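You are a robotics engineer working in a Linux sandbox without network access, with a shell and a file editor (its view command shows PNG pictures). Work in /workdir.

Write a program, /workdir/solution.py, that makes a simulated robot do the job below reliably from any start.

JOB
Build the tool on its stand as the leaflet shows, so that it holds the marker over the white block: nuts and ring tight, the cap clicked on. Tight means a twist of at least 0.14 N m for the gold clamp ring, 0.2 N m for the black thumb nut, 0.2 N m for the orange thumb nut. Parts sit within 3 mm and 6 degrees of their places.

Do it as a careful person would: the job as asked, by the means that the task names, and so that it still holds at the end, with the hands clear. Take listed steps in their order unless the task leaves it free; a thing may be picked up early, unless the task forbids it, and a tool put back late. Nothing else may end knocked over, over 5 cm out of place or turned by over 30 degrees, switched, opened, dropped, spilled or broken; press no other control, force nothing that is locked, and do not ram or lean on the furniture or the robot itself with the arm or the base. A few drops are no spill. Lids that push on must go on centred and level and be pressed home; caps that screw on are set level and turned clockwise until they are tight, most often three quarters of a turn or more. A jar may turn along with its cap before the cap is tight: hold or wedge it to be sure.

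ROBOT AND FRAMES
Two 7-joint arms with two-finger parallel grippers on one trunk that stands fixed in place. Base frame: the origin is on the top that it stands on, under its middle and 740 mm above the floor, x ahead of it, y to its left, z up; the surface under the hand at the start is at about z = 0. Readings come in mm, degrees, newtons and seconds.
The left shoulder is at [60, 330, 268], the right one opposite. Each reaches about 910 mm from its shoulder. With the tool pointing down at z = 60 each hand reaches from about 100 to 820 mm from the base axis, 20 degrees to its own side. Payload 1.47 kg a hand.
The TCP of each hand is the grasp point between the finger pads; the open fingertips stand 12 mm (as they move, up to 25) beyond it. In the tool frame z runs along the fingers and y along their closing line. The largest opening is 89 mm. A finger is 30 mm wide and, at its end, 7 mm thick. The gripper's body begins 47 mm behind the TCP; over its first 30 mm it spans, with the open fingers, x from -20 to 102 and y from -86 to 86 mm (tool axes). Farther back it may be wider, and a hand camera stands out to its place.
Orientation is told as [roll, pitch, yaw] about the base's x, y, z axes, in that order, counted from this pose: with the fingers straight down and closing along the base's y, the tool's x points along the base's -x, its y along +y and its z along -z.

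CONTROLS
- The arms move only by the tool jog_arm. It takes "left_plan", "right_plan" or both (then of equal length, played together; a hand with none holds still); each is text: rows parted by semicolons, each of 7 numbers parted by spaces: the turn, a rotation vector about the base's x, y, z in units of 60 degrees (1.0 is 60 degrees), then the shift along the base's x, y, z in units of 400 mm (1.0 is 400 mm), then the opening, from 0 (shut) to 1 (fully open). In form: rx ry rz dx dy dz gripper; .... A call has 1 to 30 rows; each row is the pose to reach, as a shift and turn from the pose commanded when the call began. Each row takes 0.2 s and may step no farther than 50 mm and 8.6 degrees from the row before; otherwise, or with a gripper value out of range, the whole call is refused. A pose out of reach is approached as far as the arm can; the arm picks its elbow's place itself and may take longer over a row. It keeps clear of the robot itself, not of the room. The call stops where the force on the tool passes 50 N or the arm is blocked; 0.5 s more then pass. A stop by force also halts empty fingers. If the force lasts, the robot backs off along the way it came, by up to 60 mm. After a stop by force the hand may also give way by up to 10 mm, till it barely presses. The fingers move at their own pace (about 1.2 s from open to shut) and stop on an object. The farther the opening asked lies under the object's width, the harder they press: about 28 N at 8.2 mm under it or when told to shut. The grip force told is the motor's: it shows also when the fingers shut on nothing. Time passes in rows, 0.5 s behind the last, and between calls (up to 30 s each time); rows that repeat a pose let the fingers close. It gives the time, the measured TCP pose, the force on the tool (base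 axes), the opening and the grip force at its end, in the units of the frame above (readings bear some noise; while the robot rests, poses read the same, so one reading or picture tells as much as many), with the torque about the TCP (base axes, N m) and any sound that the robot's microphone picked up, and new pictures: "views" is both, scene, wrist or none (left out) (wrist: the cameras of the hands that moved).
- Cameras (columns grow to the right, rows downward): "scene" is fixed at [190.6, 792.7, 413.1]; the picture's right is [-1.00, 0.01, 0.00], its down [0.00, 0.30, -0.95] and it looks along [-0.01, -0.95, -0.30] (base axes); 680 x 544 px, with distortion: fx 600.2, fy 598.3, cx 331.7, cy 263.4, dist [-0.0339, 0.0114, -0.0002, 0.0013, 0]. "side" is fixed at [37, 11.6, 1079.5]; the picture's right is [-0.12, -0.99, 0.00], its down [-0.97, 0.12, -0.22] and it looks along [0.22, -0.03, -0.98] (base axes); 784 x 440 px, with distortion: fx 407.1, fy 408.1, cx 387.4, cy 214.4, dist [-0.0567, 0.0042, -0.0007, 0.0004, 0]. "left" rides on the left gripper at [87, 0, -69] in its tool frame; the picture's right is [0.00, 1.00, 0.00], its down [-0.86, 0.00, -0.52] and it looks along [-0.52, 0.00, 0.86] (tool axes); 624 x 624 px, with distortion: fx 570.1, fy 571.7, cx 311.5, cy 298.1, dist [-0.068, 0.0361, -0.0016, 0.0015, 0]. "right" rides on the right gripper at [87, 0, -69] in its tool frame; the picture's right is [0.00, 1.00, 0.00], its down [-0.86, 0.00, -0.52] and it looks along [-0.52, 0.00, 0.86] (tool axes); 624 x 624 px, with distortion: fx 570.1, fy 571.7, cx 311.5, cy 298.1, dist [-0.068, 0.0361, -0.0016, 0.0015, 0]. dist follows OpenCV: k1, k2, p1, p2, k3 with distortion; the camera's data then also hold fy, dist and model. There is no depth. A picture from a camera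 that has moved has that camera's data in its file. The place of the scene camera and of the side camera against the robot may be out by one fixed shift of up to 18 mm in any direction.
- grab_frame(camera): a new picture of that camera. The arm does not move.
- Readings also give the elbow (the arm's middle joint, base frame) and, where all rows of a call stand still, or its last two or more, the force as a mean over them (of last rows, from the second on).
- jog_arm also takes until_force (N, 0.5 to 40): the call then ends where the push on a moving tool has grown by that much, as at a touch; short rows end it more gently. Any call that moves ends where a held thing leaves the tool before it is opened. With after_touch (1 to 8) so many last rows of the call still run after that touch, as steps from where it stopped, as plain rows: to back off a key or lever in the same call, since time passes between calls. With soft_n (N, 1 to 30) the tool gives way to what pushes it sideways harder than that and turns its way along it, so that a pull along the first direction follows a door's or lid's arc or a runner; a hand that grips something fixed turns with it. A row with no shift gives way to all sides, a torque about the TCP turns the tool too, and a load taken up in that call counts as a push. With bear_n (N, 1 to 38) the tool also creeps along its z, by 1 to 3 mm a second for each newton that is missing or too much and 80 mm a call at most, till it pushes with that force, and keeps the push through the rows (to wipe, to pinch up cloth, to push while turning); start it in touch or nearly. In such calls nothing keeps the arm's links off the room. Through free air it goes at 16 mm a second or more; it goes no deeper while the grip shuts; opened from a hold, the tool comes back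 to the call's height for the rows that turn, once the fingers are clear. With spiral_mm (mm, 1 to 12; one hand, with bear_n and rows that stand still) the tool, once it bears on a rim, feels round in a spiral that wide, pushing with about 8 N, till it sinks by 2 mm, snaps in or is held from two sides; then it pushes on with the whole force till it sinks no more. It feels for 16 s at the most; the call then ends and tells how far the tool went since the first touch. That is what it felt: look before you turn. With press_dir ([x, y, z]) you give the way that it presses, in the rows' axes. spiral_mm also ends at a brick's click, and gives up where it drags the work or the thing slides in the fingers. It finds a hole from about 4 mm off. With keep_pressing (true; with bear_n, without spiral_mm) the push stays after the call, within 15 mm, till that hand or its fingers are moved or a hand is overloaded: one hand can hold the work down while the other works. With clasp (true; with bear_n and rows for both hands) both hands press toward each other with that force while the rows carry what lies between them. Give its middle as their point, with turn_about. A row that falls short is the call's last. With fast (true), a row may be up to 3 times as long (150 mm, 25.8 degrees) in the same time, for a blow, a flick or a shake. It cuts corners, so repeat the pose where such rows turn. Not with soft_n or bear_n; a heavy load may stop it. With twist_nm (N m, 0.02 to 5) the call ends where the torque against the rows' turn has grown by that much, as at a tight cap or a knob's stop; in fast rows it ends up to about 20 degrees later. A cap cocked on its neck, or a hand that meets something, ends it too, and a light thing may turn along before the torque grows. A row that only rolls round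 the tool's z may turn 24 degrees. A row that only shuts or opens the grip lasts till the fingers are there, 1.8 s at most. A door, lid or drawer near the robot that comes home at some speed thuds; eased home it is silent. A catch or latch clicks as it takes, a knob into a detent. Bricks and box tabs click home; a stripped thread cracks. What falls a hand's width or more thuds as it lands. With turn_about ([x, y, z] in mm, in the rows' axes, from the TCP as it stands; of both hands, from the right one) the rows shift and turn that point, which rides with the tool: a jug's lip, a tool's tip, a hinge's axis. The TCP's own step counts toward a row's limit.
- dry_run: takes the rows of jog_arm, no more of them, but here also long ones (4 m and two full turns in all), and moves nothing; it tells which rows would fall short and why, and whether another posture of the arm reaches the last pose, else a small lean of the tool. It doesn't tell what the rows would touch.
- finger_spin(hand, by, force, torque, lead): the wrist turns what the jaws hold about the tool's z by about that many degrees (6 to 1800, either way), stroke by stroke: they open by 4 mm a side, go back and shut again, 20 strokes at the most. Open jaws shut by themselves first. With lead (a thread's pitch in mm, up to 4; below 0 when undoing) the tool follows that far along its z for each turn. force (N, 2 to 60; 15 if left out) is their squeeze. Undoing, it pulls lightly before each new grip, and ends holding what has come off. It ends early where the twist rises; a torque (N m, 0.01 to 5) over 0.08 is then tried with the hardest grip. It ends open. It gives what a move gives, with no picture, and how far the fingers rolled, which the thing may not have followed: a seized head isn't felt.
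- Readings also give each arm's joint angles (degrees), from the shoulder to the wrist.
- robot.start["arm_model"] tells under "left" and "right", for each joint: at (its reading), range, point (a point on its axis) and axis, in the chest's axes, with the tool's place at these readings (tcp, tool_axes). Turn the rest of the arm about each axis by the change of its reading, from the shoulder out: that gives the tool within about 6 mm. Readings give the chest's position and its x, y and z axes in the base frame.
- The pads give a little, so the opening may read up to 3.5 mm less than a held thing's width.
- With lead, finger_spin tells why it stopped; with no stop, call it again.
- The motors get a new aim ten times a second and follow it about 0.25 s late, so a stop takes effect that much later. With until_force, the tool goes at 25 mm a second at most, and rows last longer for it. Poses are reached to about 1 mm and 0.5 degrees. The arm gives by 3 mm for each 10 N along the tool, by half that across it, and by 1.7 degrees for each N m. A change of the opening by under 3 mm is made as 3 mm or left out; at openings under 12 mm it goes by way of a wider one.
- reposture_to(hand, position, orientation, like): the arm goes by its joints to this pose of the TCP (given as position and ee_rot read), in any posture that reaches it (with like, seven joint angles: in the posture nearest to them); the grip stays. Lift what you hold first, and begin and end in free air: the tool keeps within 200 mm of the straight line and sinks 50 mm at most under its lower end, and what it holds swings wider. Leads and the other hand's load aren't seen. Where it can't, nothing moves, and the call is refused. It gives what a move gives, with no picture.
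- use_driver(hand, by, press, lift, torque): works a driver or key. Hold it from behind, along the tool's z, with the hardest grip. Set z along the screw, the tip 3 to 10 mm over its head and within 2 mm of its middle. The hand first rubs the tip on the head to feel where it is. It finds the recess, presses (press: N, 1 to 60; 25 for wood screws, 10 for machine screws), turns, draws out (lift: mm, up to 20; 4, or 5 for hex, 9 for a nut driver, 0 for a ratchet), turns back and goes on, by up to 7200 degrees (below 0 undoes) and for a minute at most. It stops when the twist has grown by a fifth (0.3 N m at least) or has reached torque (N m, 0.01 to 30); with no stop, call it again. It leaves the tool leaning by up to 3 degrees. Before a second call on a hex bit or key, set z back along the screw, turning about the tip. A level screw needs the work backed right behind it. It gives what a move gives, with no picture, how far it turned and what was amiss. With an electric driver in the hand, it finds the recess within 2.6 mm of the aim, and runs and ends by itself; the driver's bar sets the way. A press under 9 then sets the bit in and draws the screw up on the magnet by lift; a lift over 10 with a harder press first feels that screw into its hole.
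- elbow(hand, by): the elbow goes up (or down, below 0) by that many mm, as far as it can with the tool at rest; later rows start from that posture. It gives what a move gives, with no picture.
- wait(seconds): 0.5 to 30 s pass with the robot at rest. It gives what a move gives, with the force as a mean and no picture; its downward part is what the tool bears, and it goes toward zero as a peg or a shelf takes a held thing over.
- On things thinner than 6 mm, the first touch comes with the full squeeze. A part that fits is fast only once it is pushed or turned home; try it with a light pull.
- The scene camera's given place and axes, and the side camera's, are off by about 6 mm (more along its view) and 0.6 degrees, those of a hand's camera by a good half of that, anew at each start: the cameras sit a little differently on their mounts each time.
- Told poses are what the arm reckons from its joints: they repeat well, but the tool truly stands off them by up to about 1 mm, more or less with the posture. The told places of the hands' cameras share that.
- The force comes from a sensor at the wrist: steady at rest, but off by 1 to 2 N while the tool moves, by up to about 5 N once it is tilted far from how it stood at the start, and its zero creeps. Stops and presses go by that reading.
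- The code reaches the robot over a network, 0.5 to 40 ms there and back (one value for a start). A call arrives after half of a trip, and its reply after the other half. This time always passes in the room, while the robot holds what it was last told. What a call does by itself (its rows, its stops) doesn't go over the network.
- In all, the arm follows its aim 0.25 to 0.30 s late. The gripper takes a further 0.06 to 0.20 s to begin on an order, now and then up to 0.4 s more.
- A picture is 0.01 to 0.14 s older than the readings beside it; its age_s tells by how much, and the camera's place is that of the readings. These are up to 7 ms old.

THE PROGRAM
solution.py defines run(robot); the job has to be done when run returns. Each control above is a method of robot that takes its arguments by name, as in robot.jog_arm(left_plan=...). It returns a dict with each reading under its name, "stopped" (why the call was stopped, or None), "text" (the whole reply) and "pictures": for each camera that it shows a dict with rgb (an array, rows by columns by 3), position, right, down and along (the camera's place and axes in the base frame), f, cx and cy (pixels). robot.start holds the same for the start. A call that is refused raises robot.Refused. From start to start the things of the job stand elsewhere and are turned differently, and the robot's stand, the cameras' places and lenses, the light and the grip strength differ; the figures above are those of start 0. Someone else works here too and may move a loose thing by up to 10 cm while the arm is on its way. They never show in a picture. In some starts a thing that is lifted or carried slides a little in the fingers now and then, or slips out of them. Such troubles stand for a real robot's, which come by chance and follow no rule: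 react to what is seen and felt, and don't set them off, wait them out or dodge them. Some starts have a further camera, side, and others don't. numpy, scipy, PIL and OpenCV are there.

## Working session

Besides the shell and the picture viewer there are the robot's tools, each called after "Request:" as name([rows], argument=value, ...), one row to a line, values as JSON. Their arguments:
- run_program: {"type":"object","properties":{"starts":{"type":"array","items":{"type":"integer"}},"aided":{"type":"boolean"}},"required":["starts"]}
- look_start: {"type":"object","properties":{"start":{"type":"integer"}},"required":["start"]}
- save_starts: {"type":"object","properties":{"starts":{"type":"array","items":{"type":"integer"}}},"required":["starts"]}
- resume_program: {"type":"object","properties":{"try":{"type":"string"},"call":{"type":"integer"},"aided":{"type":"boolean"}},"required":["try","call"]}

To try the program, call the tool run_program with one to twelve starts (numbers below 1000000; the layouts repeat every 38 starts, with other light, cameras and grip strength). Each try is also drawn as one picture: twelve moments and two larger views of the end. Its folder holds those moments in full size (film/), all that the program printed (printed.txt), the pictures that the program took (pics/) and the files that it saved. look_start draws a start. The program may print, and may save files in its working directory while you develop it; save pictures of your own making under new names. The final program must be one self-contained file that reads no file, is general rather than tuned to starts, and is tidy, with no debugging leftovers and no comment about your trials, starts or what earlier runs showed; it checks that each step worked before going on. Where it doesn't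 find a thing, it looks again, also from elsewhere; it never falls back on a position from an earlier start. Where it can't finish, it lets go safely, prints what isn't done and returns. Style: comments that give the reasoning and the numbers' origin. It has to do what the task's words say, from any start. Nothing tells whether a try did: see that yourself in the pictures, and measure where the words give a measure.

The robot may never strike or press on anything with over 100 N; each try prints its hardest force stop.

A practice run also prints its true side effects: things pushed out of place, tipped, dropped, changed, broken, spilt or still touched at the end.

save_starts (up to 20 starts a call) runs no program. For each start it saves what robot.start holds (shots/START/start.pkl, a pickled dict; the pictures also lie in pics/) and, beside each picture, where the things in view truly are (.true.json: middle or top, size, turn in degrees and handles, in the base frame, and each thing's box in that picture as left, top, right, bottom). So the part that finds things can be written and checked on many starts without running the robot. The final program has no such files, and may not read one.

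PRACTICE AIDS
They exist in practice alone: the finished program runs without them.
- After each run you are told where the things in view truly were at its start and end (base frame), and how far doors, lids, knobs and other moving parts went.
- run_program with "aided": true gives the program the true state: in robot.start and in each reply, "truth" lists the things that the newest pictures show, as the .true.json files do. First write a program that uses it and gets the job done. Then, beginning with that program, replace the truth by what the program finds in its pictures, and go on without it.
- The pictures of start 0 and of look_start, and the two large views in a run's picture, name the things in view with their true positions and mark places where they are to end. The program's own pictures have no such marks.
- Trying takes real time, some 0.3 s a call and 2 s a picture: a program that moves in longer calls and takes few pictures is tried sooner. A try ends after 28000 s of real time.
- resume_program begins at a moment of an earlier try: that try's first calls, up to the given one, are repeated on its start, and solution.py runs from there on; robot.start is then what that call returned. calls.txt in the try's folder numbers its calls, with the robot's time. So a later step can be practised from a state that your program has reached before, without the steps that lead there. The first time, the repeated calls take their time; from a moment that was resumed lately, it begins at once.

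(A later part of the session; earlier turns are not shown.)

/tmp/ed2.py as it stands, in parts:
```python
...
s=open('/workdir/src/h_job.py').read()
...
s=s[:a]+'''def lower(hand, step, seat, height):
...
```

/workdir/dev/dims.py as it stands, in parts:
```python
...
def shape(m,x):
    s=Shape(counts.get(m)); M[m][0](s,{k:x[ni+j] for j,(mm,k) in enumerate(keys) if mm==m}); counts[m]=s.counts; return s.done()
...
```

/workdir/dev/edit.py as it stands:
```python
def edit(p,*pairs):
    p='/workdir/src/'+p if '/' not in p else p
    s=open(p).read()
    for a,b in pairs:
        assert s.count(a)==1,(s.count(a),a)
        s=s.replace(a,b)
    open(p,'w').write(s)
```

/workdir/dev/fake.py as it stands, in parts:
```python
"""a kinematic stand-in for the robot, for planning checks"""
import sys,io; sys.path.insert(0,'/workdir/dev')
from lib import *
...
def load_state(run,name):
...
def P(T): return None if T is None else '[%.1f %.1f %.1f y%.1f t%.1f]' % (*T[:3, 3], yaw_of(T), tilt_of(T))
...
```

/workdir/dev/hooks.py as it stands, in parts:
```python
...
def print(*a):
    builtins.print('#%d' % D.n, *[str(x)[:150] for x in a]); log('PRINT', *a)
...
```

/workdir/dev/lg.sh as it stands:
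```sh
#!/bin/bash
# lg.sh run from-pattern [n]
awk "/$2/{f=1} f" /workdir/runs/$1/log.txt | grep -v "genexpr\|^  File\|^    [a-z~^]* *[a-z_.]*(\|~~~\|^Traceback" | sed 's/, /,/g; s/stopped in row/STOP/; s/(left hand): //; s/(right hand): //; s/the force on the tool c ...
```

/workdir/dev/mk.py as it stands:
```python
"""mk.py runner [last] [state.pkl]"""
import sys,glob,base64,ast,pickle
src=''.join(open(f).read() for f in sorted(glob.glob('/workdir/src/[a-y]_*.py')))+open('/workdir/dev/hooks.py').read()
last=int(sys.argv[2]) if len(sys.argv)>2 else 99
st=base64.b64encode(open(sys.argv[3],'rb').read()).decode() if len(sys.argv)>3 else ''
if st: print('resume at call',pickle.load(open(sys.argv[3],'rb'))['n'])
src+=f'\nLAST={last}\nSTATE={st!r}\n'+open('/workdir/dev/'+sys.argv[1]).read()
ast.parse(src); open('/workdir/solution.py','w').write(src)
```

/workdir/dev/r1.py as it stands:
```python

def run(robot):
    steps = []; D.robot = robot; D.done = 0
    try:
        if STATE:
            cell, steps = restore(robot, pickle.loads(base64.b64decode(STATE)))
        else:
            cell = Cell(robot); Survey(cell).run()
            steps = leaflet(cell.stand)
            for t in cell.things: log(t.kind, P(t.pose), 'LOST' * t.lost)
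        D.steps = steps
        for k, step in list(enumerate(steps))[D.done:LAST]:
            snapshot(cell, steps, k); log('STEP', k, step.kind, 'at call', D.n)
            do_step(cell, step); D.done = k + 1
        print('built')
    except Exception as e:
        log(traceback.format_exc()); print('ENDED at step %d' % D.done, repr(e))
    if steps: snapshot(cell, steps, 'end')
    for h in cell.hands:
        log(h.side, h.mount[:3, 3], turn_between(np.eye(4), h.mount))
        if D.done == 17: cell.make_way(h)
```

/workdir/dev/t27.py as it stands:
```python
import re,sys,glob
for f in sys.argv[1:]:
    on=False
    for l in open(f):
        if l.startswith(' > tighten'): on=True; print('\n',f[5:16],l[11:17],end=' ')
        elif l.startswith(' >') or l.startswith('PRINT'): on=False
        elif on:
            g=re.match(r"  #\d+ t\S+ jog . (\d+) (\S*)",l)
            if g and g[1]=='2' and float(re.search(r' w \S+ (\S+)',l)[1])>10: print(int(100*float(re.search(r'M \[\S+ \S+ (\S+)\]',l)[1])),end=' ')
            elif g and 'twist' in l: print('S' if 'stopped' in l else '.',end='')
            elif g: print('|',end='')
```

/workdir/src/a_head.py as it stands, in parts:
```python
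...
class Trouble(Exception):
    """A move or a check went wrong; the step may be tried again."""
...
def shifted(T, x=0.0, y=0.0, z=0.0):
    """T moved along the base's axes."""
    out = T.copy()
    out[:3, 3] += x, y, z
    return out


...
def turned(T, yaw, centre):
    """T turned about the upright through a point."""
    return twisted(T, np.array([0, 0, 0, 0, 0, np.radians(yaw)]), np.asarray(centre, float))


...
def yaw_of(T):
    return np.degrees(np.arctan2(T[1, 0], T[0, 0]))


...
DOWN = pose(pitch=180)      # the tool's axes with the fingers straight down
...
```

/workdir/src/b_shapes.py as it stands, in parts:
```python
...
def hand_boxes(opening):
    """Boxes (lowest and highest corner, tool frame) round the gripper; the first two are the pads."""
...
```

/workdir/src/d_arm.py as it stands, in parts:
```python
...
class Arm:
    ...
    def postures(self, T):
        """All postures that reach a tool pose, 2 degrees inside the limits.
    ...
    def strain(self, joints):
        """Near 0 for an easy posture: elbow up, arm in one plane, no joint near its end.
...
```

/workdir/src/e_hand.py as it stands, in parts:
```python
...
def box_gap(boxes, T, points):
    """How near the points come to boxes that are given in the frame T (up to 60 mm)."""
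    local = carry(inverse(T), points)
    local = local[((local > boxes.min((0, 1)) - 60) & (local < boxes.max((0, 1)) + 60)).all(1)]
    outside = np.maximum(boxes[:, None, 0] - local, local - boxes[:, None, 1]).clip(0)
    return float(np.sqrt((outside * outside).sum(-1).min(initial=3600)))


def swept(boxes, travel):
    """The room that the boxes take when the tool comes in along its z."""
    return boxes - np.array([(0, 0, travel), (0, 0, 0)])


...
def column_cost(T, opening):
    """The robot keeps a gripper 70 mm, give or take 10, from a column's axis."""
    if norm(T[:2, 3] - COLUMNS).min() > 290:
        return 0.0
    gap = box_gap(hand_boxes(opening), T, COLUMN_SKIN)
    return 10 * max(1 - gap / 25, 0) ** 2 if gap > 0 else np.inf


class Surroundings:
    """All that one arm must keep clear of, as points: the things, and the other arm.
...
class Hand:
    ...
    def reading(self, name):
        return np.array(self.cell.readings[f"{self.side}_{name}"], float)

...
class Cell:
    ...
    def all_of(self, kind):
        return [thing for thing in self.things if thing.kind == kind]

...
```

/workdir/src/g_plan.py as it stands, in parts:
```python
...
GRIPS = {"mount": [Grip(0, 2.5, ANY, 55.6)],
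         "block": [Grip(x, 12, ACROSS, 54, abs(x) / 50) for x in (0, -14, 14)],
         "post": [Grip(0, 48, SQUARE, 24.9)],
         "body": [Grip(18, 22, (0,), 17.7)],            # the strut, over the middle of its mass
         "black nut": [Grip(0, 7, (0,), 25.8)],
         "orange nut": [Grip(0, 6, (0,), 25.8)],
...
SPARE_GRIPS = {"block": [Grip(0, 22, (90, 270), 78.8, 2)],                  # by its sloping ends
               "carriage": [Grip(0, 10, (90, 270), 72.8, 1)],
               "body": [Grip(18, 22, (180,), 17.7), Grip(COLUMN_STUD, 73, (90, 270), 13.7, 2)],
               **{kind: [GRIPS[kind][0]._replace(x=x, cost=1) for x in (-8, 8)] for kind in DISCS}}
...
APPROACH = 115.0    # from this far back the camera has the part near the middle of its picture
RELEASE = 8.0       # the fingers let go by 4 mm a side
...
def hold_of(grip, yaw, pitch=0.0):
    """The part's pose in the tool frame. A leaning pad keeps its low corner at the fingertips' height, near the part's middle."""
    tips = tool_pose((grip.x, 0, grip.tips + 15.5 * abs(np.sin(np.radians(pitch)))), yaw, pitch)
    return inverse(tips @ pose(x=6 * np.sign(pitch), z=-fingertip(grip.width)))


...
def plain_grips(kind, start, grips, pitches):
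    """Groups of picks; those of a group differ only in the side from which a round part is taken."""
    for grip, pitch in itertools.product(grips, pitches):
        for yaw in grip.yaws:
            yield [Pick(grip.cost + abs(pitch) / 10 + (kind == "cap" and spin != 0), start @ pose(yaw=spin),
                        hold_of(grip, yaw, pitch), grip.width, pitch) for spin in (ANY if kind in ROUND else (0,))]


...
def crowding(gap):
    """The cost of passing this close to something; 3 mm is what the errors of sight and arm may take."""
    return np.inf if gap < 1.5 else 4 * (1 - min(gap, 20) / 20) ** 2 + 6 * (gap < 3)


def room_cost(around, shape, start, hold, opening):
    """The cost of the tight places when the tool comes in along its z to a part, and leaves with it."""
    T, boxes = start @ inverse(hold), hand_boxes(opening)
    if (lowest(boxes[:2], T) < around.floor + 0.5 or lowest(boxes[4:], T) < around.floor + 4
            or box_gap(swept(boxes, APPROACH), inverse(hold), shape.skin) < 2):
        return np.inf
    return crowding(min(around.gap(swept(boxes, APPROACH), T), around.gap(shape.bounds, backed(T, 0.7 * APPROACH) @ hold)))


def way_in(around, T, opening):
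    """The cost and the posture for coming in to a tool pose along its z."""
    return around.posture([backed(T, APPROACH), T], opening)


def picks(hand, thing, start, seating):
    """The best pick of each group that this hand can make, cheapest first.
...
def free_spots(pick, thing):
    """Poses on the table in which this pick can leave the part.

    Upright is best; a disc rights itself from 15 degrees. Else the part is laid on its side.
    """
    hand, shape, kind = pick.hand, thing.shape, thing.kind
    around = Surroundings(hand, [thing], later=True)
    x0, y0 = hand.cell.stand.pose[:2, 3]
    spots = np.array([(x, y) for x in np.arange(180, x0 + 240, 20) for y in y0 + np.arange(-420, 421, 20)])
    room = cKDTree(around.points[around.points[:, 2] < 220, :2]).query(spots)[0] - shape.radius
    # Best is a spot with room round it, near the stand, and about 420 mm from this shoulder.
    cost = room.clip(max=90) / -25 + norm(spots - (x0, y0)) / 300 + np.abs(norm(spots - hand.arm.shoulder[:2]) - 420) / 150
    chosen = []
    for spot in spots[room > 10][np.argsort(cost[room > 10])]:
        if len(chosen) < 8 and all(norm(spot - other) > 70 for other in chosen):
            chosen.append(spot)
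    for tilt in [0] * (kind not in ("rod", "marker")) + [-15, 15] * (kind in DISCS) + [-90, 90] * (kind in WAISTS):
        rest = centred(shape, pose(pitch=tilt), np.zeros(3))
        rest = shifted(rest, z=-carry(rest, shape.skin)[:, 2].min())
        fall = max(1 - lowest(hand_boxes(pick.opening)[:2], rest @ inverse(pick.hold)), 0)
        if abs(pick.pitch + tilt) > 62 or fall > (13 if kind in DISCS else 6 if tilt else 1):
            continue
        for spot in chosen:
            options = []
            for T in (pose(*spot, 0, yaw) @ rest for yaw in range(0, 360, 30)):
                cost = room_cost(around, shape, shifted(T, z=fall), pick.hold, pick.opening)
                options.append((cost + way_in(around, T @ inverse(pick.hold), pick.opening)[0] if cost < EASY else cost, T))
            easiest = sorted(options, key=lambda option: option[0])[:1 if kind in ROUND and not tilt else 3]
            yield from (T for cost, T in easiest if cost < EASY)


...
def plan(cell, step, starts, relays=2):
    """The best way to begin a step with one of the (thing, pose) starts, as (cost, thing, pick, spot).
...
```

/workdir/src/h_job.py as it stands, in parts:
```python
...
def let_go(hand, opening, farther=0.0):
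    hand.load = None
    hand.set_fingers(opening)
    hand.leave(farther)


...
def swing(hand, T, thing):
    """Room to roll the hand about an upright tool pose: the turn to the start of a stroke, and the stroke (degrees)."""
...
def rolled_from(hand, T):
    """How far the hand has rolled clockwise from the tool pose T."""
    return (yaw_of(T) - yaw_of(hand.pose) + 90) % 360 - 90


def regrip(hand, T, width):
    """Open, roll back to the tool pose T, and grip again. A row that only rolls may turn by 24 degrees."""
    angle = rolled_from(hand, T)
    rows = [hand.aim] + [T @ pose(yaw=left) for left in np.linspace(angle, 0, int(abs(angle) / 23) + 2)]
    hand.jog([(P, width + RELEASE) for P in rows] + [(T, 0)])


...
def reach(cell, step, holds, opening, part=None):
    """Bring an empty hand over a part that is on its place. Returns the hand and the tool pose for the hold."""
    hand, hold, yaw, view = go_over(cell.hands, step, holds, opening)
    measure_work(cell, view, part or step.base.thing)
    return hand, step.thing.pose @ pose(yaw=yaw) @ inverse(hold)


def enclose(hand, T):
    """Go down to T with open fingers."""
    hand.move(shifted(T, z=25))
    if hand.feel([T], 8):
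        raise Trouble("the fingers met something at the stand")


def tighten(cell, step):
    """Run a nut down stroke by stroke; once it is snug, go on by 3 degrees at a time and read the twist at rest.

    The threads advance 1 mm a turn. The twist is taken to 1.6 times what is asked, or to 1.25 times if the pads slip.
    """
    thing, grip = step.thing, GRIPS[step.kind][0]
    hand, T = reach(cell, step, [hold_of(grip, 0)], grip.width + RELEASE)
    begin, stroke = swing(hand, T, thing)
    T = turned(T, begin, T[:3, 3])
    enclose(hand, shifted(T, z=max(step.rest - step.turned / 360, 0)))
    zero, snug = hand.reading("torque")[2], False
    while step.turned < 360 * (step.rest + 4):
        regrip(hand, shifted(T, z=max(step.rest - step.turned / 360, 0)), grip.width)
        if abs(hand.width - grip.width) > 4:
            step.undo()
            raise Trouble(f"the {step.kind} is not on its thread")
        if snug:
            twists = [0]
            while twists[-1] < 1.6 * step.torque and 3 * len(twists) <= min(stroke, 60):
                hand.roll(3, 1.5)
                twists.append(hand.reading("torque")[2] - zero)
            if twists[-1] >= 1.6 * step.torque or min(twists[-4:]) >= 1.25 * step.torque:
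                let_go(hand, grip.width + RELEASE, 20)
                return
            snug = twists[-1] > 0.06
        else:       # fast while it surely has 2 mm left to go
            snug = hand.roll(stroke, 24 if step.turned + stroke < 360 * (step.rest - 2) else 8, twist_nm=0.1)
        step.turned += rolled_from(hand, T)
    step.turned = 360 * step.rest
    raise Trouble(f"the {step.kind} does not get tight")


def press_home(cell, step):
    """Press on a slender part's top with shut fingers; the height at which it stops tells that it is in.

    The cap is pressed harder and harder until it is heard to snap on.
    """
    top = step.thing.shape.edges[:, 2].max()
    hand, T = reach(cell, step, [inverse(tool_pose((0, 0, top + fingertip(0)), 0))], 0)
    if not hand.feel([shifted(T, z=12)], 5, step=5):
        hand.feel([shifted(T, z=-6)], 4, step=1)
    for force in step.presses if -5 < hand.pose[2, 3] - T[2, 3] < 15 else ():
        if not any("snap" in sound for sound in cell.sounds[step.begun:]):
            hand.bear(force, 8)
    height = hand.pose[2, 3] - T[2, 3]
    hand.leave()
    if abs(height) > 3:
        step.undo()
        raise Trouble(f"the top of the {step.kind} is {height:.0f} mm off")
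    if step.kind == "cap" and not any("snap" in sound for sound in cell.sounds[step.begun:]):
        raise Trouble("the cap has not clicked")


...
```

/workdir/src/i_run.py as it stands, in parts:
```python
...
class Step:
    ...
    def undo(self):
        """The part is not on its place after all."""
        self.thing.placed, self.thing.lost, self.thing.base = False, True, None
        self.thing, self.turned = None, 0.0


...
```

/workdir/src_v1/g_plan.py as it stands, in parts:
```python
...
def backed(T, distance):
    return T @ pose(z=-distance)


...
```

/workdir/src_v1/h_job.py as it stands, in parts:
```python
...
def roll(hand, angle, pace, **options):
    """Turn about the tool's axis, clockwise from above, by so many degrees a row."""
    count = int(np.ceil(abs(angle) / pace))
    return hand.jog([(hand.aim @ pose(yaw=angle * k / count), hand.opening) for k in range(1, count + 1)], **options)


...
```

```bash
cd /workdir; cat > dev/t28.py <<'E'
from fake import *
import time
for run in ('033_start26','033_start12','031_start11'):
    cell,steps=load_state(run,'4'); step=steps[4]; t=time.time(); thing=cell.all_of('body')[0]; print(run,P(thing.pose))
    for hand in cell.hands[:1]:
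        around=Surroundings(hand,[thing],later=True)
        for grip in GRIPS['body']+SPARE_GRIPS['body']:
          for g in plain_grips('body',thing.pose,[grip],range(-45,46,15)):
            p=g[0]; T=p.start@inverse(p.hold); op=p.width+9
            b=hand_boxes(op)
            Q=hand.arm.postures(T); s=hand.arm.strain(Q)
            print('   ',grip.x,round(yaw_of(inverse(p.start)@T@DOWN)),p.pitch,'self gap %.1f'%box_gap(swept(b,APPROACH),inverse(p.hold),thing.shape.skin),'room %.1f'%room_cost(around,thing.shape,p.start,p.hold,op),'way %.1f'%way_in(around,T,op)[0],'col %.1f'%column_cost(T,op), Q[s.argmin()].round() if len(Q) else None)
E
python dev/t28.py
```

```text
033_start26 [205.0 338.6 -0.0 y91.8 t0.0]
    18 0 -45 self gap 4.5 room 0.0 way 2.2 col 0.2 [ 37. -18.   6. 175. -33.  62. -20.]
    18 0 -30 self gap 4.5 room 0.0 way 6.6 col 0.3 [ 86. -86. -73. 178. -76. 117.  -5.]
    18 0 -15 self gap 4.5 room 0.0 way inf col 0.3 [ -84.  -75.   72.  173. -114.  -62.   16.]
    18 0 0 self gap 4.5 room 0.0 way inf col 0.1 [-102.  -50.   68.  173. -117.  -53.   -3.]
    18 0 15 self gap 0.0 room inf way inf col 0.0 [ 71. -90. -77. 171. 109. -78. 153.]
    18 0 30 self gap 0.0 room inf way 3.0 col 0.0 [ -49.  -32.    8.  178.   31.   59. -154.]
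    18 0 45 self gap 0.0 room inf way 1.1 col 0.0 [ -28.  -12.  -27.  168.   24.   62. -160.]
    18 180 -45 self gap 0.0 room inf way 0.5 col 0.0 [-62. -11.   9. 168.  31.  65.  14.]
    18 180 -30 self gap 0.0 room inf way 3.0 col 0.0 [-49. -31.   8. 178.  31.  59.  26.]
    18 180 -15 self gap 0.0 room inf way inf col 0.0 [ 71. -90. -77. 171. 109. -78. -27.]
    18 180 0 self gap 4.5 room 0.0 way inf col 0.1 [ 81. -50. -68. 173. 117. -53. -15.]
    18 180 15 self gap 4.5 room 0.0 way inf col 0.3 [110. -43. -75. 173. 115. -60.  10.]
    18 180 30 self gap 4.5 room 0.0 way 12.4 col 0.3 [172. 115. -76. 178.  73. 109.  73.]
    18 180 45 self gap 4.5 room 0.0 way 2.6 col 0.2 [ 18. -21.  28. 175. -26.  59. 154.]
    57.4 90 -45 self gap 4.4 room 0.0 way 1.0 col 0.0 [  6.  -7. -18. 150.  -9.  81.  -5.]
    57.4 -90 -45 self gap 4.4 room inf way inf col inf [ -57.  -33.  -76.  179. -170.  -37. -129.]
    57.4 90 -30 self gap 4.5 room 0.0 way 0.0 col 0.0 [-25. -24.  10. 162.  -3.  72. -13.]
    57.4 -90 -30 self gap 4.4 room inf way inf col inf [-15. -64. -30. 179. 161. -37. -21.]
    57.4 90 -15 self gap 4.5 room 0.0 way 1.2 col 0.0 [-15. -46.  -5. 174.  -8.  67. -12.]
    57.4 -90 -15 self gap 4.5 room inf way inf col inf [ -93.  -43.   25.  175. -137.  -49. -102.]
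    57.4 90 0 self gap 4.5 room 0.0 way inf col 0.0 [-119.  -67.   61.  169. -123.  -73.   73.]
    57.4 -90 0 self gap 4.5 room 1.4 way inf col inf [ 70. -67. -61. 169. 123. -73.  61.]
    57.4 90 15 self gap 4.5 room inf way inf col inf [ -93.  -43.   25.  175. -137.  -49.   78.]
    57.4 -90 15 self gap 4.5 room 0.0 way 4.3 col 2.9 [-39. -49.  24. 173.  13.  67. 150.]
    57.4 90 30 self gap 4.4 room inf way inf col inf [ -59.  -43.  -28.  179. -162.  -37.   87.]
    57.4 -90 30 self gap 4.5 room 0.0 way 0.8 col 0.0 [-52. -30.  39. 162.   9.  72. 155.]
    57.4 90 45 self gap 4.5 room inf way inf col inf [-48. -53. -70. 179. 172. -36.  87.]
    57.4 -90 45 self gap 4.5 room 0.0 way 2.9 col 0.0 [-85. -21.  73. 150.   7.  80. 157.]
033_start12 [227.5 277.5 -0.0 y175.8 t0.0]
    18 0 -45 self gap 4.5 room 0.0 way 0.6 col 0.0 [ 51.   5. -39. 151.   8.  71.   1.]
    18 0 -30 self gap 4.5 room 0.0 way 0.1 col 0.0 [  9. -13.   4. 164.   6.  60.   4.]
    18 0 -15 self gap 4.5 room 0.0 way 2.3 col 0.0 [ 16. -33.  -1. 177.   3.  50.   9.]
    18 0 0 self gap 4.5 room 0.0 way inf col 0.0 [117. -64. -74. 173. 109. -66. -75.]
    18 0 15 self gap 0.0 room inf way inf col inf [ 63. -27.  -8. 178. 141. -25. -93.]
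    18 0 30 self gap 0.0 room inf way inf col inf None
    18 0 45 self gap 0.0 room inf way inf col inf None
    18 180 -45 self gap 0.0 room inf way inf col inf None
    18 180 -30 self gap 0.0 room inf way inf col inf None
    18 180 -15 self gap 0.0 room inf way inf col inf [ 63. -27.  -8. 178. 141. -25.  87.]
    18 180 0 self gap 4.5 room inf way inf col inf [117. -64. -74. 173. 109. -66. 105.]
    18 180 15 self gap 4.5 room 0.0 way 7.7 col 5.0 [  42.  -37.  -36.  176.  -23.   53. -153.]
    18 180 30 self gap 4.5 room 0.0 way 1.6 col 0.0 [  65.  -22.  -57.  163.  -15.   61. -158.]
    18 180 45 self gap 4.5 room 0.0 way 2.9 col 0.0 [ -72.   25.   80.  150.  -16.   73. -155.]
    57.4 90 -45 self gap 4.4 room 9.3 way inf col inf [-66. -48.  23. 178.  37.  92.  15.]
    57.4 -90 -45 self gap 4.4 room 0.0 way 0.3 col 0.0 [ 64. -24.   3. 167. -18.  79. -18.]
    57.4 90 -30 self gap 4.5 room 9.3 way inf col inf [ -85. -105.   54.  179.   56.  136.    2.]
    57.4 -90 -30 self gap 4.4 room 0.0 way 3.5 col 1.6 [ 67. -47.  -9. 175. -23.  79. -22.]
    57.4 90 -15 self gap 4.5 room 9.3 way inf col inf [ -53.  -31.   26.  171. -147.  -52. -149.]
    57.4 -90 -15 self gap 4.5 room 0.1 way 11.0 col 6.2 [ 91. -96. -50. 179. -51. 112.  -5.]
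    57.4 90 0 self gap 4.5 room 0.8 way inf col 9.6 [107. -60. -49. 173. 134. -64.   7.]
    57.4 -90 0 self gap 4.5 room 0.8 way inf col 9.6 [ -60.  -60.   49.  173. -134.  -64.   31.]
    57.4 90 15 self gap 4.5 room 0.2 way 13.6 col 6.2 [ 104. -111.  -57.  176.  -56.  128. -173.]
    57.4 -90 15 self gap 4.5 room 9.3 way inf col inf [ -69.  -38.   38.  173. -140.  -58.   19.]
    57.4 90 30 self gap 4.4 room 0.0 way 3.5 col 1.6 [ 58. -47.   1. 176. -16.  77. 152.]
    57.4 -90 30 self gap 4.5 room 9.3 way inf col inf [ 69. -92. -63. 172. 133. -70. 146.]
    57.4 90 45 self gap 4.5 room 0.0 way 0.6 col 0.0 [ 47. -26.  21. 167. -13.  77. 156.]
    57.4 -90 45 self gap 4.5 room 9.3 way inf col inf [-111.  -96.   72.  170.   55.  141.  153.]
031_start11 [201.9 288.0 -0.0 y-114.8 t0.0]
    18 0 -45 self gap 4.5 room 0.0 way 1.0 col 0.0 [-12. -14. -12. 171.  29.  62.  19.]
    18 0 -30 self gap 4.5 room 0.0 way 4.3 col 0.0 [-36. -39.  30. 179.  46.  67.  20.]
    18 0 -15 self gap 4.5 room 0.0 way inf col 0.1 [103. -90. -76. 173. 109. -77. -20.]
    18 0 0 self gap 4.5 room 0.0 way inf col 0.1 [115. -50. -67. 173. 117. -53.  -7.]
    18 0 15 self gap 0.0 room inf way inf col 0.1 [ -49.  -66.   72.  171. -120.  -56. -151.]
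    18 0 30 self gap 0.0 room inf way 6.1 col 0.1 [ 93. -44. -42. 179. -53.  73. 163.]
    18 0 45 self gap 0.0 room inf way 1.7 col 0.0 [ 56. -16.  18. 172. -28.  61. 159.]
    18 180 -45 self gap 0.0 room inf way 1.3 col 0.0 [ 82. -15. -11. 171. -35.  65. -15.]
    18 180 -30 self gap 0.0 room inf way 4.9 col 0.1 [ 93. -44. -42. 179. -53.  74. -17.]
    18 180 -15 self gap 0.0 room inf way inf col 0.1 [ -55.  -90.   76.  173. -108.  -77.   17.]
    18 180 0 self gap 4.5 room 0.0 way inf col 0.1 [ -68.  -50.   67.  173. -117.  -53.    5.]
    18 180 15 self gap 4.5 room 0.0 way inf col 0.1 [100. -76. -74. 171. 114. -65. 154.]
    18 180 30 self gap 4.5 room 0.0 way 5.4 col 0.0 [ -36.  -38.   30.  179.   46.   67. -160.]
    18 -180 45 self gap 4.5 room 0.0 way 1.5 col 0.0 [  10.  -17.  -37.  171.   21.   60. -155.]
    57.4 90 -45 self gap 4.4 room inf way inf col inf None
    57.4 -90 -45 self gap 4.4 room 0.0 way 1.3 col 0.0 [ 49.  -7. -18. 151.   3.  81.   6.]
    57.4 90 -30 self gap 4.5 room inf way inf col inf None
    57.4 -90 -30 self gap 4.4 room 0.0 way 0.1 col 0.0 [ 26. -25.   7. 162.   6.  73.   3.]
    57.4 90 -15 self gap 4.5 room inf way inf col inf [100. -47. -21. 176. 141. -48.  86.]
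    57.4 -90 -15 self gap 4.5 room 0.0 way 1.3 col 0.0 [ 34. -47.   1. 174.   3.  68.   8.]
    57.4 90 0 self gap 4.5 room inf way inf col inf [132. -66. -59. 170. 124. -72.  98.]
    57.4 -90 0 self gap 4.5 room 0.0 way inf col 0.0 [132. -66. -59. 170. 124. -72. -82.]
    57.4 90 15 self gap 4.5 room 0.9 way 11.0 col 9.3 [  58.  -51.  -28.  174.  -18.   70. -154.]
    57.4 -90 15 self gap 4.5 room inf way inf col inf [100. -47. -21. 176. 141. -48. -94.]
    57.4 90 30 self gap 4.4 room 0.0 way 1.1 col 0.0 [  78.  -36.  -48.  162.  -17.   75. -153.]
    57.4 -90 30 self gap 4.5 room inf way inf col inf None
    57.4 90 45 self gap 4.5 room 0.0 way 2.9 col 0.0 [ 106.  -25.  -75.  150.  -13.   83. -156.]
    57.4 -90 45 self gap 4.5 room inf way inf col inf None
```

```bash
cd /workdir; cat > /tmp/ed.py <<'E'
import sys; sys.path.insert(0,'/workdir/dev')
from edit import edit
edit('g_plan.py',
('''    return crowding(min(around.gap(swept(boxes, APPROACH), T), around.gap(shape.bounds, backed(T, 0.7 * APPROACH) @ hold)))
''','''    gap = around.gap(swept(boxes, APPROACH), T)
    # A part that stands free and leaves at a slant must also clear its neighbours on the way up.
    for distance in (80, 50, 25)[:3 if gap >= 1.5 and T[2, 2] > -0.99 and around.gap(shape.bounds, start) > 5 else 1]:
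        gap = min(gap, around.gap(shape.bounds, backed(T, distance) @ hold))
    return crowding(gap)
'''),
('''.query(spots)[0] - shape.radius
''','''.query(spots)[0] - min(shape.radius, 50)
'''),
('''                cost = room_cost(around, shape, shifted(T, z=fall), pick.hold, pick.opening)
''','''                cost = room_cost(around, shape, shifted(T, z=fall), pick.hold, pick.opening) + crowding(around.gap(shape.bounds, T) - 7)
'''))
E
python /tmp/ed.py; cat > dev/t28.py <<'E'
from fake import *
import time
for run in ('033_start26','033_start12','031_start11'):
    cell,steps=load_state(run,'4'); step=steps[4]; t=time.time()
    cost,thing,pick,spot=plan(cell,step,[(t,t.pose) for t in cell.all_of('body')])
    hand=pick.hand; T=pick.start@inverse(pick.hold); around=Surroundings(hand,[thing],later=True)
    c,q=way_in(around,T,pick.opening); print(run,'%.0fs'%(time.time()-t),hand.side,round(cost,1),P(thing.pose),'pitch',pick.pitch,'w',pick.width,pick.opening,'cost',round(pick.cost,1),P(spot),q.round())
    for p in picks(hand,thing,thing.pose,False)[:8]: print('    ',round(p.cost,1),p.pitch,p.width,p.opening)
E
python dev/t28.py
```

```text
033_start26 1s left 8.7 [205.0 338.6 -0.0 y91.8 t0.0] pitch -15 w 13.7 29.7 cost 4.7 [340.0 244.0 0.0 y150.0 t0.0] [-17. -46.   0. 155.  -4.  86. -14.]
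     4.7 -15 13.7 29.7
     5.0 -30 13.7 29.7
     5.8 30 13.7 29.7
     7.1 -45 17.7 33.7
     7.5 -45 13.7 29.7
     7.5 45 17.7 33.7
     7.8 15 13.7 29.7
     9.4 45 13.7 29.7
033_start12 1s left 10.3 [227.5 277.5 -0.0 y175.8 t0.0] pitch -30 w 17.7 33.7 cost 3.1 [260.0 434.0 0.0 y150.0 t0.0] [ 14. -17.  -3. 147.   3.  80.   6.]
     3.1 -30 17.7 33.7
     3.8 -15 17.7 33.7
     4.6 30 17.7 33.7
     5.1 -45 17.7 33.7
     7.1 -45 13.7 29.7
     7.3 45 13.7 29.7
     7.4 45 17.7 33.7
     9.2 15 17.7 33.7
031_start11 1s left 11.3 [201.9 288.0 -0.0 y-114.8 t0.0] pitch -15 w 13.7 29.7 cost 4.8 [260.0 263.9 0.0 y-60.0 t0.0] [ 30. -47.   3. 156.   4.  87.   6.]
     4.8 -15 13.7 29.7
     5.1 -30 13.7 29.7
     5.5 -45 17.7 33.7
     6.0 45 17.7 33.7
     6.1 30 13.7 29.7
     7.4 -30 17.7 33.7
     7.8 -45 13.7 29.7
     8.6 30 17.7 33.7
```

```bash
cd /workdir; python dev/t27.py runs/033_start1[23678]/log.txt runs/033_start2[2457]/log.txt | cut -c1-260; python dev/t27.py runs/033_start19/log.txt | cut -c1-700 | head -3; cat runs/034_start19/printed.txt | cut -c1-250 | head -30
```

```text
 033_start12 black  |||.|.|.|.|.|.|.|.|.|.|.|S|2 9 13 17 13 9 17 20 11 24 30 30 17 35 ||
 033_start12 black  |||1 |3 |-1 |-1 |3 |3 |0 |4 |3 |0 |2 |3 |2 |2 |1 |1 |2 |4 |3 |2 |4 |4 |-1 |3 |3 |1 |2 |1 |-1 |2 |4 |-1 |.|.|.|.|.|.|.|.|.|.|.|.|.|.|.|S|9 5 9 13 14 22 15 14 25 25 23 34 37 ||
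 033_start12 orange |||.|.|.|.|.|.|.|.|.|.|.|S|10 13 13 5 15 16 18 21 19 26 24 28 30 36 ||
 033_start12 ring
 |||.|.|.|.|.|.|.|.|.|.|.|.|.|.|.|.|S|17 20 23 ||
 033_start13 black  |||.|.|.|.|.|.|.|.|.|.|.|S|13 15 22 20 19 20 14 17 25 23 25 25 32 38 ||
 033_start13 black  |||0 |1 |-1 |-1 |0 |-1 |2 |3 |0 |3 |2 |2 |0 |0 |3 |1 |-2 |2 |-2 |0 |-1 |-2 |-2 |0 |3 |-1 |3 |3 |3 |1 |2 |1 |.|.|.|.|.|.|.|.|.|.|.|.|.|.|S|12 10 12 12 15 26 27 30 21 32 36 ||
 033_start13 orange |||.|.|.|.|.|.|.|.|.|.|.|S|11 8 12 16 17 18 23 23 24 30 28 31 34 ||
 033_start13 ring
 |||.|.|.|.|.|.|.|.|.|.|.|.|.|.|.|.|S|13 16 19 22 ||
 033_start16 black  |||.|.|.|.|.|.|.|.|.|.|.|S|7 9 12 14 7 12 13 14 20 22 23 21 33 ||
 033_start16 black  |||1 |-1 |4 |0 |-2 |4 |3 |0 |1 |3 |-1 |0 |2 |-1 |0 |1 |3 |3 |1 |-2 |-1 |-1 |3 |-1 |1 |2 |0 |-3 |-1 |2 |-1 |-2 |-1 |3 |-2 |-3 |.|.|.|.|.|.|.|.|.|.|.|.|.|.|.|.|S|9 13 16 20 21 18 23 28 19 19 12 14 11 |17 10 9 1 15 18 28 28 20 25 22 19 9 |23 1
 033_start16 orange |||.|.|.|.|.|.|.|.|.|.|.|S|12 7 5 11 13 16 16 19 22 24 30 36 ||
 033_start16 ring
 |||.|.|.|.|.|.|.|.|.|.|.|.|.|.|.|.|S|21 18 15 11 6 13 21 24 26 ||
 033_start17 black  |||.|.|.|.|.|.|.|.|.|.|.|S|8 10 3 15 19 16 24 22 27 26 31 28 40 ||
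 033_start17 black  |||-1 |0 |0 |-1 |2 |1 |-3 |0 |0 |-2 |-1 |0 |-2 |0 |0 |0 |-4 |0 |-2 |0 |-1 |-3 |1 |-1 |-2 |-2 |0 |-4 |-4 |-2 |-2 |-1 |.|.|.|.|.|.|.|.|.|.|.|.|.|.|S|10 8 13 9 12 11 8 18 14 17 26 28 30 36 ||
 033_start17 orange |||.|.|.|.|.|.|.|.|.|.|.|S|9 15 11 20 31 28 30 37 ||
 033_start17 ring
 |||.|.|.|.|.|.|.|.|.|.|.|.|.|.|.|.|S|16 19 20 22 ||
 033_start18 black  |||.|.|.|.|.|.|.|.|.|.|S|7 11 12 13 20 17 10 28 11 34 ||
 033_start18 black  |||2 |3 |-4 |1 |-1 |-2 |1 |1 |1 |-2 |-1 |-2 |0 |-4 |-2 |-1 |-1 |1 |-3 |-4 |1 |-3 |-1 |-2 |1 |-3 |-2 |-2 |-3 |-4 |2 |0 |.|.|.|.|.|.|.|.|.|.|.|.|.|.|.|S|4 0 10 12 13 2 14 20 20 18 30 22 28 32 28 |17 6 11 19 37 ||
 033_start18 orange |||.|.|.|.|.|.|.|.|.|.|.|S|14 14 17 23 19 31 17 27 25 20 23 15 15 25 28 34 35 ||
 033_start18 ring
 |||.|.|.|.|.|.|.|.|.|.|.|.|.|.|.|.|S|15 19 22 23 24 ||
 033_start22 black  |||.|.|.|.|.|.|.|.|.|.|S|10 16 12 10 19 25 20 27 12 21 13 13 2 10 22 28 30 28 26 2 |S|23 21 15 5 -2 4 21 28 31 28 19 23 19 12 1 -6 13 17 35 ||
 033_start22 black  |||3 |2 |1 |-1 |2 |2 |-2 |-1 |-1 |2 |-1 |3 |2 |2 |-2 |-2 |-2 |-1 |-1 |-1 |0 |-3 |2 |-1 |1 |0 |0 |0 |0 |-3 |-3 |-3 |.|.|.|.|.|.|.|.|.|.|.|.|.|.|S|-2 17 15 18 14 19 25 28 28 28 21 19 15 16 13 |24 25 12 18 15 4 2 12 26 27 23 19 17 17 14 |28 24
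 033_start22 orange |||.|.|.|.|.|.|.|.|.|.|.|S|5 6 11 9 20 15 13 10 4 12 17 16 20 25 26 28 33 ||
 033_start22 ring
 |||.|.|.|.|.|.|.|.|.|.|.|.|.|.|.|.|S|14 18 20 22 25 ||
 033_start24 black  |||
 033_start24 black  ||||.|.|.|.|.|.|.|.|.|.|S|8 14 6 8 13 17 17 28 25 28 31 40 ||
 033_start24 black  |||4 |3 |1 |-1 |1 |2 |0 |2 |4 |-1 |3 |0 |2 |3 |-2 |-1 |1 |3 |3 |0 |-1 |3 |1 |1 |0 |-2 |-1 |0 |0 |1 |2 |2 |2 |1 |-2 |3 |.|.|.|.|.|.|.|.|.|.|.|.|.|.|.|.|S|12 13 14 22 12 28 25 32 26 40 ||
 033_start24 orange |||.|.|.|.|.|.|.|.|.|.|.|S|15 14 18 19 22 26 28 30 33 38 ||
 033_start24 ring
 |||.|.|.|.|.|.|.|.|.|.|.|.|.|.|.|.|S|16 12 8 18 21 24 26 ||
 033_start25 black  |||.|.|.|.|.|.|.|.|.|.|.|S|6 11 -3 12 7 12 15 24 24 19 25 28 28 27 27 15 11 14 11 5 |8 18 22 23 22 20 21 15 13 10 -1 13 18 36 ||
 033_start25 black  |||-1 |2 |1 |-3 |1 |1 |1 |2 |-1 |2 |2 |2 |2 |1 |2 |-1 |0 |1 |0 |0 |-1 |0 |-1 |-1 |1 |1 |-1 |1 |-3 |-3 |-1 |-4 |.|.|.|.|.|.|.|.|.|.|.|.|.|.|S|-1 6 0 3 5 11 9 13 10 14 19 22 26 27 25 |11 3 8 15 18 28 26 19 20 16 15 10 2 12 20 |11 11 5 10 23 2
 033_start25 orange |||.|.|.|.|.|.|.|.|.|.|.|S|6 -1 6 6 10 9 16 20 23 20 25 30 ||
 033_start25 ring
 |||.|.|.|.|.|.|.|.|.|.|.|.|.|.|.|.|S|16 20 ||
 033_start27 black  |||.|.|.|.|.|.|.|.|.|.|S|8 13 7 13 11 14 26 28 33 ||
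 033_start27 black  |||6 |6 |5 |2 |5 |6 |5 |5 |2 |5 |2 |4 |3 |1 |2 |2 |5 |5 |3 |1 |2 |6 |5 |1 |5 |0 |1 |3 |5 |5 |0 |3 |.|.|.|.|.|.|.|.|.|.|.|.|.|.|S|8 9 11 21 23 21 24 27 30 30 39 ||
 033_start27 orange |||.|.|.|.|.|.|.|.|.|.|.|S|11 10 14 22 20 21 24 33 ||
 033_start27 ring
 |||.|.|.|.|.|.|.|.|.|.|.|.|.|.|.|.|S|9 8 18 22 24 25 ||

 033_start19 black  |||.|.|.|.|.|.|.|.|.|.|.|S|11 20 17 22 20 23 26 20 17 16 15 4 10 7 17 23 20 20 23 17 |17 14 10 4 7 22 28 22 13 17 14 17 12 9 5 13 26 22 18 21 |18 17 14 11 5 9 20 28 27 20 20 16 16 9 7 7 17 21 24 23 |23 20 15 15 10 7 13 22 24 23 15 19 18 10 13 11 9 20 28 25 |19 18 14 16 12 7 6 16 25 28 23 23 20 3 10 11 -3 12 17 27 |25 22 18 20 15 10 9 6 20 28 19 24 19 15 12 15 -1 5 17 25 |25 25 19 17 15 10 12 3 13 23 32 16 17 14 18 11 11 8 9 20 |24 26 18 20 19 14 13 10 1 18 25 27 24 22 21 14 7 4 6 14 |17 25 19 22 19 15 10 11 6 15 22 28 23 22 17 14 11 13 7 9 |19 32 18 23 11 8 12 11 6 8 22 26 27 21 21 11 12 11 6 5 |S|18 26 28 23 16 18 17 15 11 5 11 21 19 21 24 19 18 13 9 8 |14 23 27 25 25 17
 033_start19 black  |||S|14 12 9 12 25 28 24 24 17 14 15 10 9 14 20 32 28 24 24 18 |6 16 10 6 16 27 25 25 21 20 18 13 9 11 16 30 28 28 22 19 |16 15 12 9 21 32 27 25 23 22 18 15 13 8 14 24 25 21 23 22 |18 17 10 6 17 31 32 24 22 19 15 16 10 6 16 19 33 27 24 23 |18 16 13 8 18 28 31 26 23 20 17 14 13 8 15 24 24 26 20 19 |17 18 14 8 9 27 31 26 26 17 21 17 8 2 10 10 28 26 25 21 |21 17 13 9 15 26 31 23 22 10 22 15 15 8 16 26 28 27 24 22 |21 17 14 8 9 22 22 22 24 16 22 18 14 9 13 17 34 27 22 23 |19 15 13 9 12 19 30 23 26 19 20 18 13 11 7 18 31 28 23 19 |22 15 13 10 9 21 31 27 27 13 18 18 16 11 9 20 30 28 8 20 |19 16 13 11 6 20 28 28 20 22 16 10 15 11 5 19 25 30 26 24 |19 15 12 11 8 17 28 27 25 21 21
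```

```bash
cd /workdir; cat > /tmp/ed.py <<'E'
import sys; sys.path.insert(0,'/workdir/dev')
from edit import edit
s=open('src/h_job.py').read()
a=s.index('def tighten('); b=s.index('def press_home(')
new='''def tighten(cell, step):
    """Run a nut down stroke by stroke; once it is snug, go on by 3 degrees at a time and read the twist at rest.

    The threads advance 1 mm a turn. The twist is taken to 1.6 times what is asked, as a reading may be 0.05 N m off.
    A weak grip slips before that, with a peak of the twist every 30 degrees. Then three peaks must
    reach what is asked, and a brisk stroke, in which the pads hold a little more, finishes.
    """
    thing, grip = step.thing, GRIPS[step.kind][0]
    hand, T = reach(cell, step, [hold_of(grip, 0)], grip.width + RELEASE)
    begin, stroke = swing(hand, T, thing)
    T = turned(T, begin, T[:3, 3])
    enclose(hand, shifted(T, z=max(step.rest - step.turned / 360, 0)))
    zero, twists, tight = hand.reading("torque")[2], [], False
    while not tight and step.turned < 360 * (step.rest + 4):
        regrip(hand, shifted(T, z=max(step.rest - step.turned / 360, 0)), grip.width)
        if abs(hand.width - grip.width) > 4:
            step.undo()
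            raise Trouble(f"the {step.kind} is not on its thread")
        if len(twists) > 45:
            hand.roll(stroke, 24)
            tight = sorted(twists)[-3] > 1.1 * step.torque
            break
        if twists:
            while not tight and rolled_from(hand, T) < min(stroke, 60) - 3 and len(twists) <= 45:
                hand.roll(3, 1.5)
                twists.append(hand.reading("torque")[2] - zero)
                tight = twists[-1] >= 1.6 * step.torque
            twists = twists if max(twists[-10:]) > 0.09 else []
        elif hand.roll(stroke, 24 if step.turned + stroke < 360 * (step.rest - 2) else 8, twist_nm=0.1):    # fast while 2 mm are left
            twists = [0.1]
        step.turned += rolled_from(hand, T)
    step.turned = 360 * step.rest
    let_go(hand, grip.width + RELEASE, 20)
    if not tight:
        raise Trouble(f"the {step.kind} does not get tight")


'''
open('src/h_job.py','w').write(s[:a]+new+s[b:])
E
python /tmp/ed.py; W=260 dev/lg.sh 033_start17 "#478 " 50 | grep -v "fit " | cut -c1-230
```

```text
  #478 t896/1344 jog r 2  [84.0,-599.2,460.6] [0.1,0.2,165.1] F [0.8,-0.4,-0.5] M [0.05,0.09,-0.01] w 63.6 0.1
  #479 t898/1345 rep r 1  [85.1,-737.1,600.1] [72.9,2.3,149.0] F [0.1,-0.3,-1.4] M [-0.17,0.09,-0.06] w 63.6 0.1
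  #480 t901/1347 rep r 1  [322.8,-713.5,445.6] [79.8,-13.9,-165.1] F [0.0,-0.9,-2.3] M [-0.31,-0.09,0.02] w 63.6 0.2
  #481 reposture_to REFUSED reposture_to was refused: it found no way there; nothing moved
PRINT reposture_to was refused: it found no way there; nothing moved; trying a higher way
PRINT no clear way for the right hand
 > recover
  PLAN plate cost 8.5 (1.2s) right pick 8.2 pitch 0 graze False open 64 thing [211.6 -444.2 -0.0 y15.8 t0.0] spot None
  #482 t905/1353 rep r 1  [367.7,-512.9,694.9] [126.1,48.4,-102.3] F [-0.7,-3.3,-2.7] M [-0.45,-0.26,0.4] w 63.6 0.0
  #483 t907/1354 rep r 1  [175.0,-585.0,740.9] [-133.9,25.9,4.4] F [-1.5,-2.6,-2.7] M [-0.52,0.0,0.28] w 63.6 0.1
  #484 t909/1355 rep r 1  [222.5,-688.7,429.4] [-73.2,-19.2,20.1] F [0.4,-1.4,-2.5] M [-0.27,-0.15,0.02] w 63.6 0.0
  #485 t911/1357 rep r 1  [211.7,-444.0,185.6] [-0.2,-0.2,16.0] F [0.6,-0.4,-0.4] M [0.05,0.07,0.0] w 63.6 0.0
  #486 t912/1358 jog r 3  [210.7,-444.2,141.0] [0.1,0.0,16.0] F [0.9,-0.7,-0.5] M [0.1,0.12,0.0] w 63.6 0.0
  #487 look right
  #488 t914/1360 jog r 4  [210.5,-443.6,37.9] [0.1,0.0,16.0] F [0.9,-0.7,-0.5] M [0.1,0.11,-0.01] w 63.6 0.0
  #489 look right
    search plate 30 []
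PRINT the plate is not where it was
 > recover
  #490 t915/1362 jog r 2  [210.6,-443.6,38.0] [0.1,0.0,16.0] F [0.7,-0.9,-0.4] M [0.13,0.09,-0.01] w 63.6 0.1
  #491 t917/1363 jog r 6  [210.7,-444.0,141.0] [0.1,0.0,15.5] F [0.4,-0.4,-0.7] M [0.04,0.04,0.0] w 63.6 0.0
 > find plate
  #492 t919/1365 jog r 2  [210.8,-444.1,140.8] [0.1,0.0,15.5] F [0.5,-0.4,-0.7] M [0.05,0.04,-0.01] w 88.8 0.0
  #493 t921/1367 rep r 1  [435.3,-484.3,302.5] [-65.2,-10.6,83.3] F [0.2,-2.4,-2.4] M [0.13,-0.33,0.32] w 88.8 0.2
  #494 t922/1368 rep r 1  [427.9,-333.1,380.9] [-44.2,54.7,159.6] F [0.2,-2.8,-1.6] M [0.28,-0.2,0.34] w 88.8 0.0
  #495 t924/1369 rep r 1  [250.0,-375.9,214.7] [0.1,0.0,-119.8] F [0.8,-0.5,-1.3] M [0.07,0.11,-0.01] w 88.8 0.0
  #496 look right
  #497 t926/1372 rep r 1  [278.9,-483.7,214.8] [0.0,0.1,149.9] F [0.7,-0.1,-0.5] M [0.01,0.08,-0.01] w 88.8 0.1
  #498 look right
  #499 t929/1375 rep r 1  [171.0,-512.5,214.1] [-0.2,0.1,60.0] F [1.1,-0.4,-0.6] M [0.06,0.15,-0.02] w 88.8 0.1
  #500 look right
    leads [(0.23,[256.0,-379.0,5.0],3),(0.21,[256.0,-344.0,5.0],3),(0.18,[221.0,-364.0,5.0],3),(0.09,[246.0,-414.0,45.0],3)]
    best_pose plate [ 245.67 -414.02   45.  ] 0.71 [244.6 -363.5 -1.3 y5.7 t0.3]
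    polish settle plate 0.63 [244.6 -363.5 0.0 y5.7 t0.0] -> [244.4 -364.1 0.0 y5.5 t0.0]
  FOUND plate [244.4 -364.1 0.0 y5.5 t0.0] middle [ 244.36 -364.07    5.95] 
  PLAN plate cost 8.5 (1.0s) right pick 8.3 pitch 0 graze False open 64 thing [244.4 -364.1 0.0 y5.5 t0.0] spot None
  #501 t934/1383 jog r 2  [171.3,-512.5,214.2] [-0.1,0.2,60.2] F [1.3,-0.4,-0.7] M [0.06,0.18,-0.01] w 63.6 0.0
  #502 t936/1384 rep r 1  [245.6,-655.9,400.1] [-16.3,66.4,75.8] F [0.4,-0.9,-2.2] M [-0.25,-0.01,-0.07] w 63.6 0.1
  #503 t937/1385 rep r 1  [401.9,-538.0,320.4] [52.4,51.3,-171.3] F [0.4,-1.3,-2.4] M [-0.19,-0.21,0.07] w 63.6 0.1
  #504 reposture_to REFUSED reposture_to was refused: it found no way there; nothing moved
PRINT reposture_to was refused: it found no way there; nothing moved; trying a higher way
  #505 t939/1387 rep r 1  [375.2,-433.8,251.7] [25.5,31.4,-168.2] F [0.7,-0.7,-2.2] M [-0.01,-0.11,0.03] w 63.6 0.1
  #506 t940/1388 rep r 1  [244.2,-364.1,253.9] [0.3,0.2,-174.6] F [0.9,-0.8,-0.7] M [0.11,0.11,-0.01] w 63.6 0.1
  #507 t942/1389 jog r 4  [244.8,-363.9,141.1] [0.2,0.1,-174.5] F [0.6,-0.3,-0.6] M [0.05,0.07,-0.01] w 63.6 0.0
  #508 look right
  #509 t944/1391 jog r 4  [244.9,-363.2,37.9] [0.1,0.0,-174.1] F [0.8,-0.6,-0.8] M [0.08,0.1,-0.01] w 63.6 0.2
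  #510 look right
```

```bash
cd /workdir; grep -h "REFUSED" runs/033_*/log.txt | sed 's/#[0-9]* //' | cut -c1-260 | sort | uniq -c | sort -rn | head; grep -c "REFUSED" runs/033_*/log.txt; grep -c "no clear way" runs/033_*/log.txt; tail -5 /tmp/mc2_out.txt | cut -c1-200; wc -l /tmp/mc2_out.txt /tmp/mc_d100?.txt; grep -h "NONE\|LOOP" /tmp/mc2_out.txt /tmp/mc_d100?.txt | cut -c1-160 | head -40
```

```text
     62   reposture_to REFUSED reposture_to was refused: it found no way there; nothing moved
runs/033_start12/log.txt:8
runs/033_start13/log.txt:0
runs/033_start16/log.txt:0
runs/033_start17/log.txt:6
runs/033_start18/log.txt:0
runs/033_start19/log.txt:0
runs/033_start20/log.txt:0
runs/033_start22/log.txt:0
runs/033_start24/log.txt:0
runs/033_start25/log.txt:0
runs/033_start26/log.txt:46
runs/033_start27/log.txt:2
runs/033_start12/log.txt:4
runs/033_start13/log.txt:0
runs/033_start16/log.txt:0
runs/033_start17/log.txt:1
runs/033_start18/log.txt:0
runs/033_start19/log.txt:0
runs/033_start20/log.txt:0
runs/033_start22/log.txt:0
runs/033_start24/log.txt:0
runs/033_start25/log.txt:0
runs/033_start26/log.txt:0
runs/033_start27/log.txt:2
D 34 5 black nut [82.4 194.4 14.3 y153.1 t180.0] l12.6/150(71s) r5.8/75(17s) l0.6
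D 35 13 orange nut [104.5 167.1 14.3 y-119.2 t180.0] l12.2/150(26s) r5.9/75(17s) r0.7
D 36 13 orange nut [153.1 120.1 14.3 y-2.0 t180.0] l14.8/150(17s) l6.3/75 l0.7
D 37 5 black nut [398.4 -31.9 12.9 y-5.4 t90.0] NONE(2s)
D 37 6 black nut [400.0 -33.8 12.9 y4.8 t90.0] NONE(1s)
   35 /tmp/mc2_out.txt
  323 /tmp/mc_d100a.txt
  323 /tmp/mc_d100b.txt
  681 total
D 5 5 black nut [356.9 112.8 12.9 y178.9 t90.0] NONE(3s)
D 37 5 black nut [398.4 -31.9 12.9 y-5.4 t90.0] NONE(2s)
D 37 6 black nut [400.0 -33.8 12.9 y4.8 t90.0] NONE(1s)
D 2 11 spring [439.9 -54.6 6.6 y-157.5 t59.3] NONE(14s)
D 4 11 spring [299.2 -35.4 5.2 y108.4 t90.0] NONE(19s)
D 6 10 spring [461.2 -156.3 25.2 y141.3 t90.0] NONE(12s)
D 14 7 rod [381.3 -133.6 3.0 y169.6 t90.0] NONE(5s)
D 16 10 spring [454.6 -284.0 25.2 y143.1 t90.0] NONE(15s)
D 18 13 orange nut [419.0 -124.0 12.9 y-1.3 t90.0] NONE(2s)
D 20 13 orange nut [140.6 278.4 12.9 y-129.8 t90.0] NONE(2s)
D 26 7 rod [273.4 -69.0 17.5 y-172.7 t98.7] NONE(27s)
D 28 8 rod [400.8 -115.1 18.7 y90.0 t90.0] NONE(4s)
D 28 16 cap [451.2 -129.4 27.7 y-135.0 t90.0] NONE(3s)
D 30 10 spring [421.6 -534.1 27.2 y-134.1 t104.3] NONE(16s)
D 34 11 spring [437.8 -217.7 25.2 y174.7 t90.0] NONE(6s)
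D 36 10 spring [441.2 -118.0 5.2 y45.0 t90.0] NONE(7s)
D 5 5 black nut [432.0 27.9 12.9 y-144.0 t90.0] NONE(3s)
D 7 16 cap [460.4 -472.0 7.7 y135.0 t90.0] NONE(9s)
D 9 11 spring [340.1 -472.0 25.2 y-108.4 t90.0] NONE(8s)
D 9 13 orange nut [553.8 223.9 14.3 y150.0 t180.0] NONE(3s)
D 11 16 cap [402.8 -363.6 27.7 y71.6 t90.0] NONE(4s)
D 15 12 plate [19.1 -230.1 0.0 y25.5 t0.0] NONE(1s)
D 15 16 cap [278.3 -413.8 7.7 y-110.6 t90.0] NONE(6s)
D 27 10 spring [382.5 -325.5 25.2 y-63.4 t90.0] NONE(9s)
D 29 11 spring [469.5 -56.4 25.2 y-63.4 t90.0] NONE(12s)
D 33 8 rod [385.3 -196.2 3.0 y-135.0 t90.0] NONE(5s)
D 33 10 spring [454.1 -322.9 25.2 y90.0 t90.0] NONE(13s)
D 35 14 marker [316.8 -175.4 6.1 y-53.1 t90.0] NONE(9s)
```

```bash
cd /workdir; (OMP_NUM_THREADS=1 python dev/mc.py n $(seq 0 37) > /tmp/mc_n.txt 2>&1 &) ; python dev/mk.py r1.py 99
```

```text
(no output)
```

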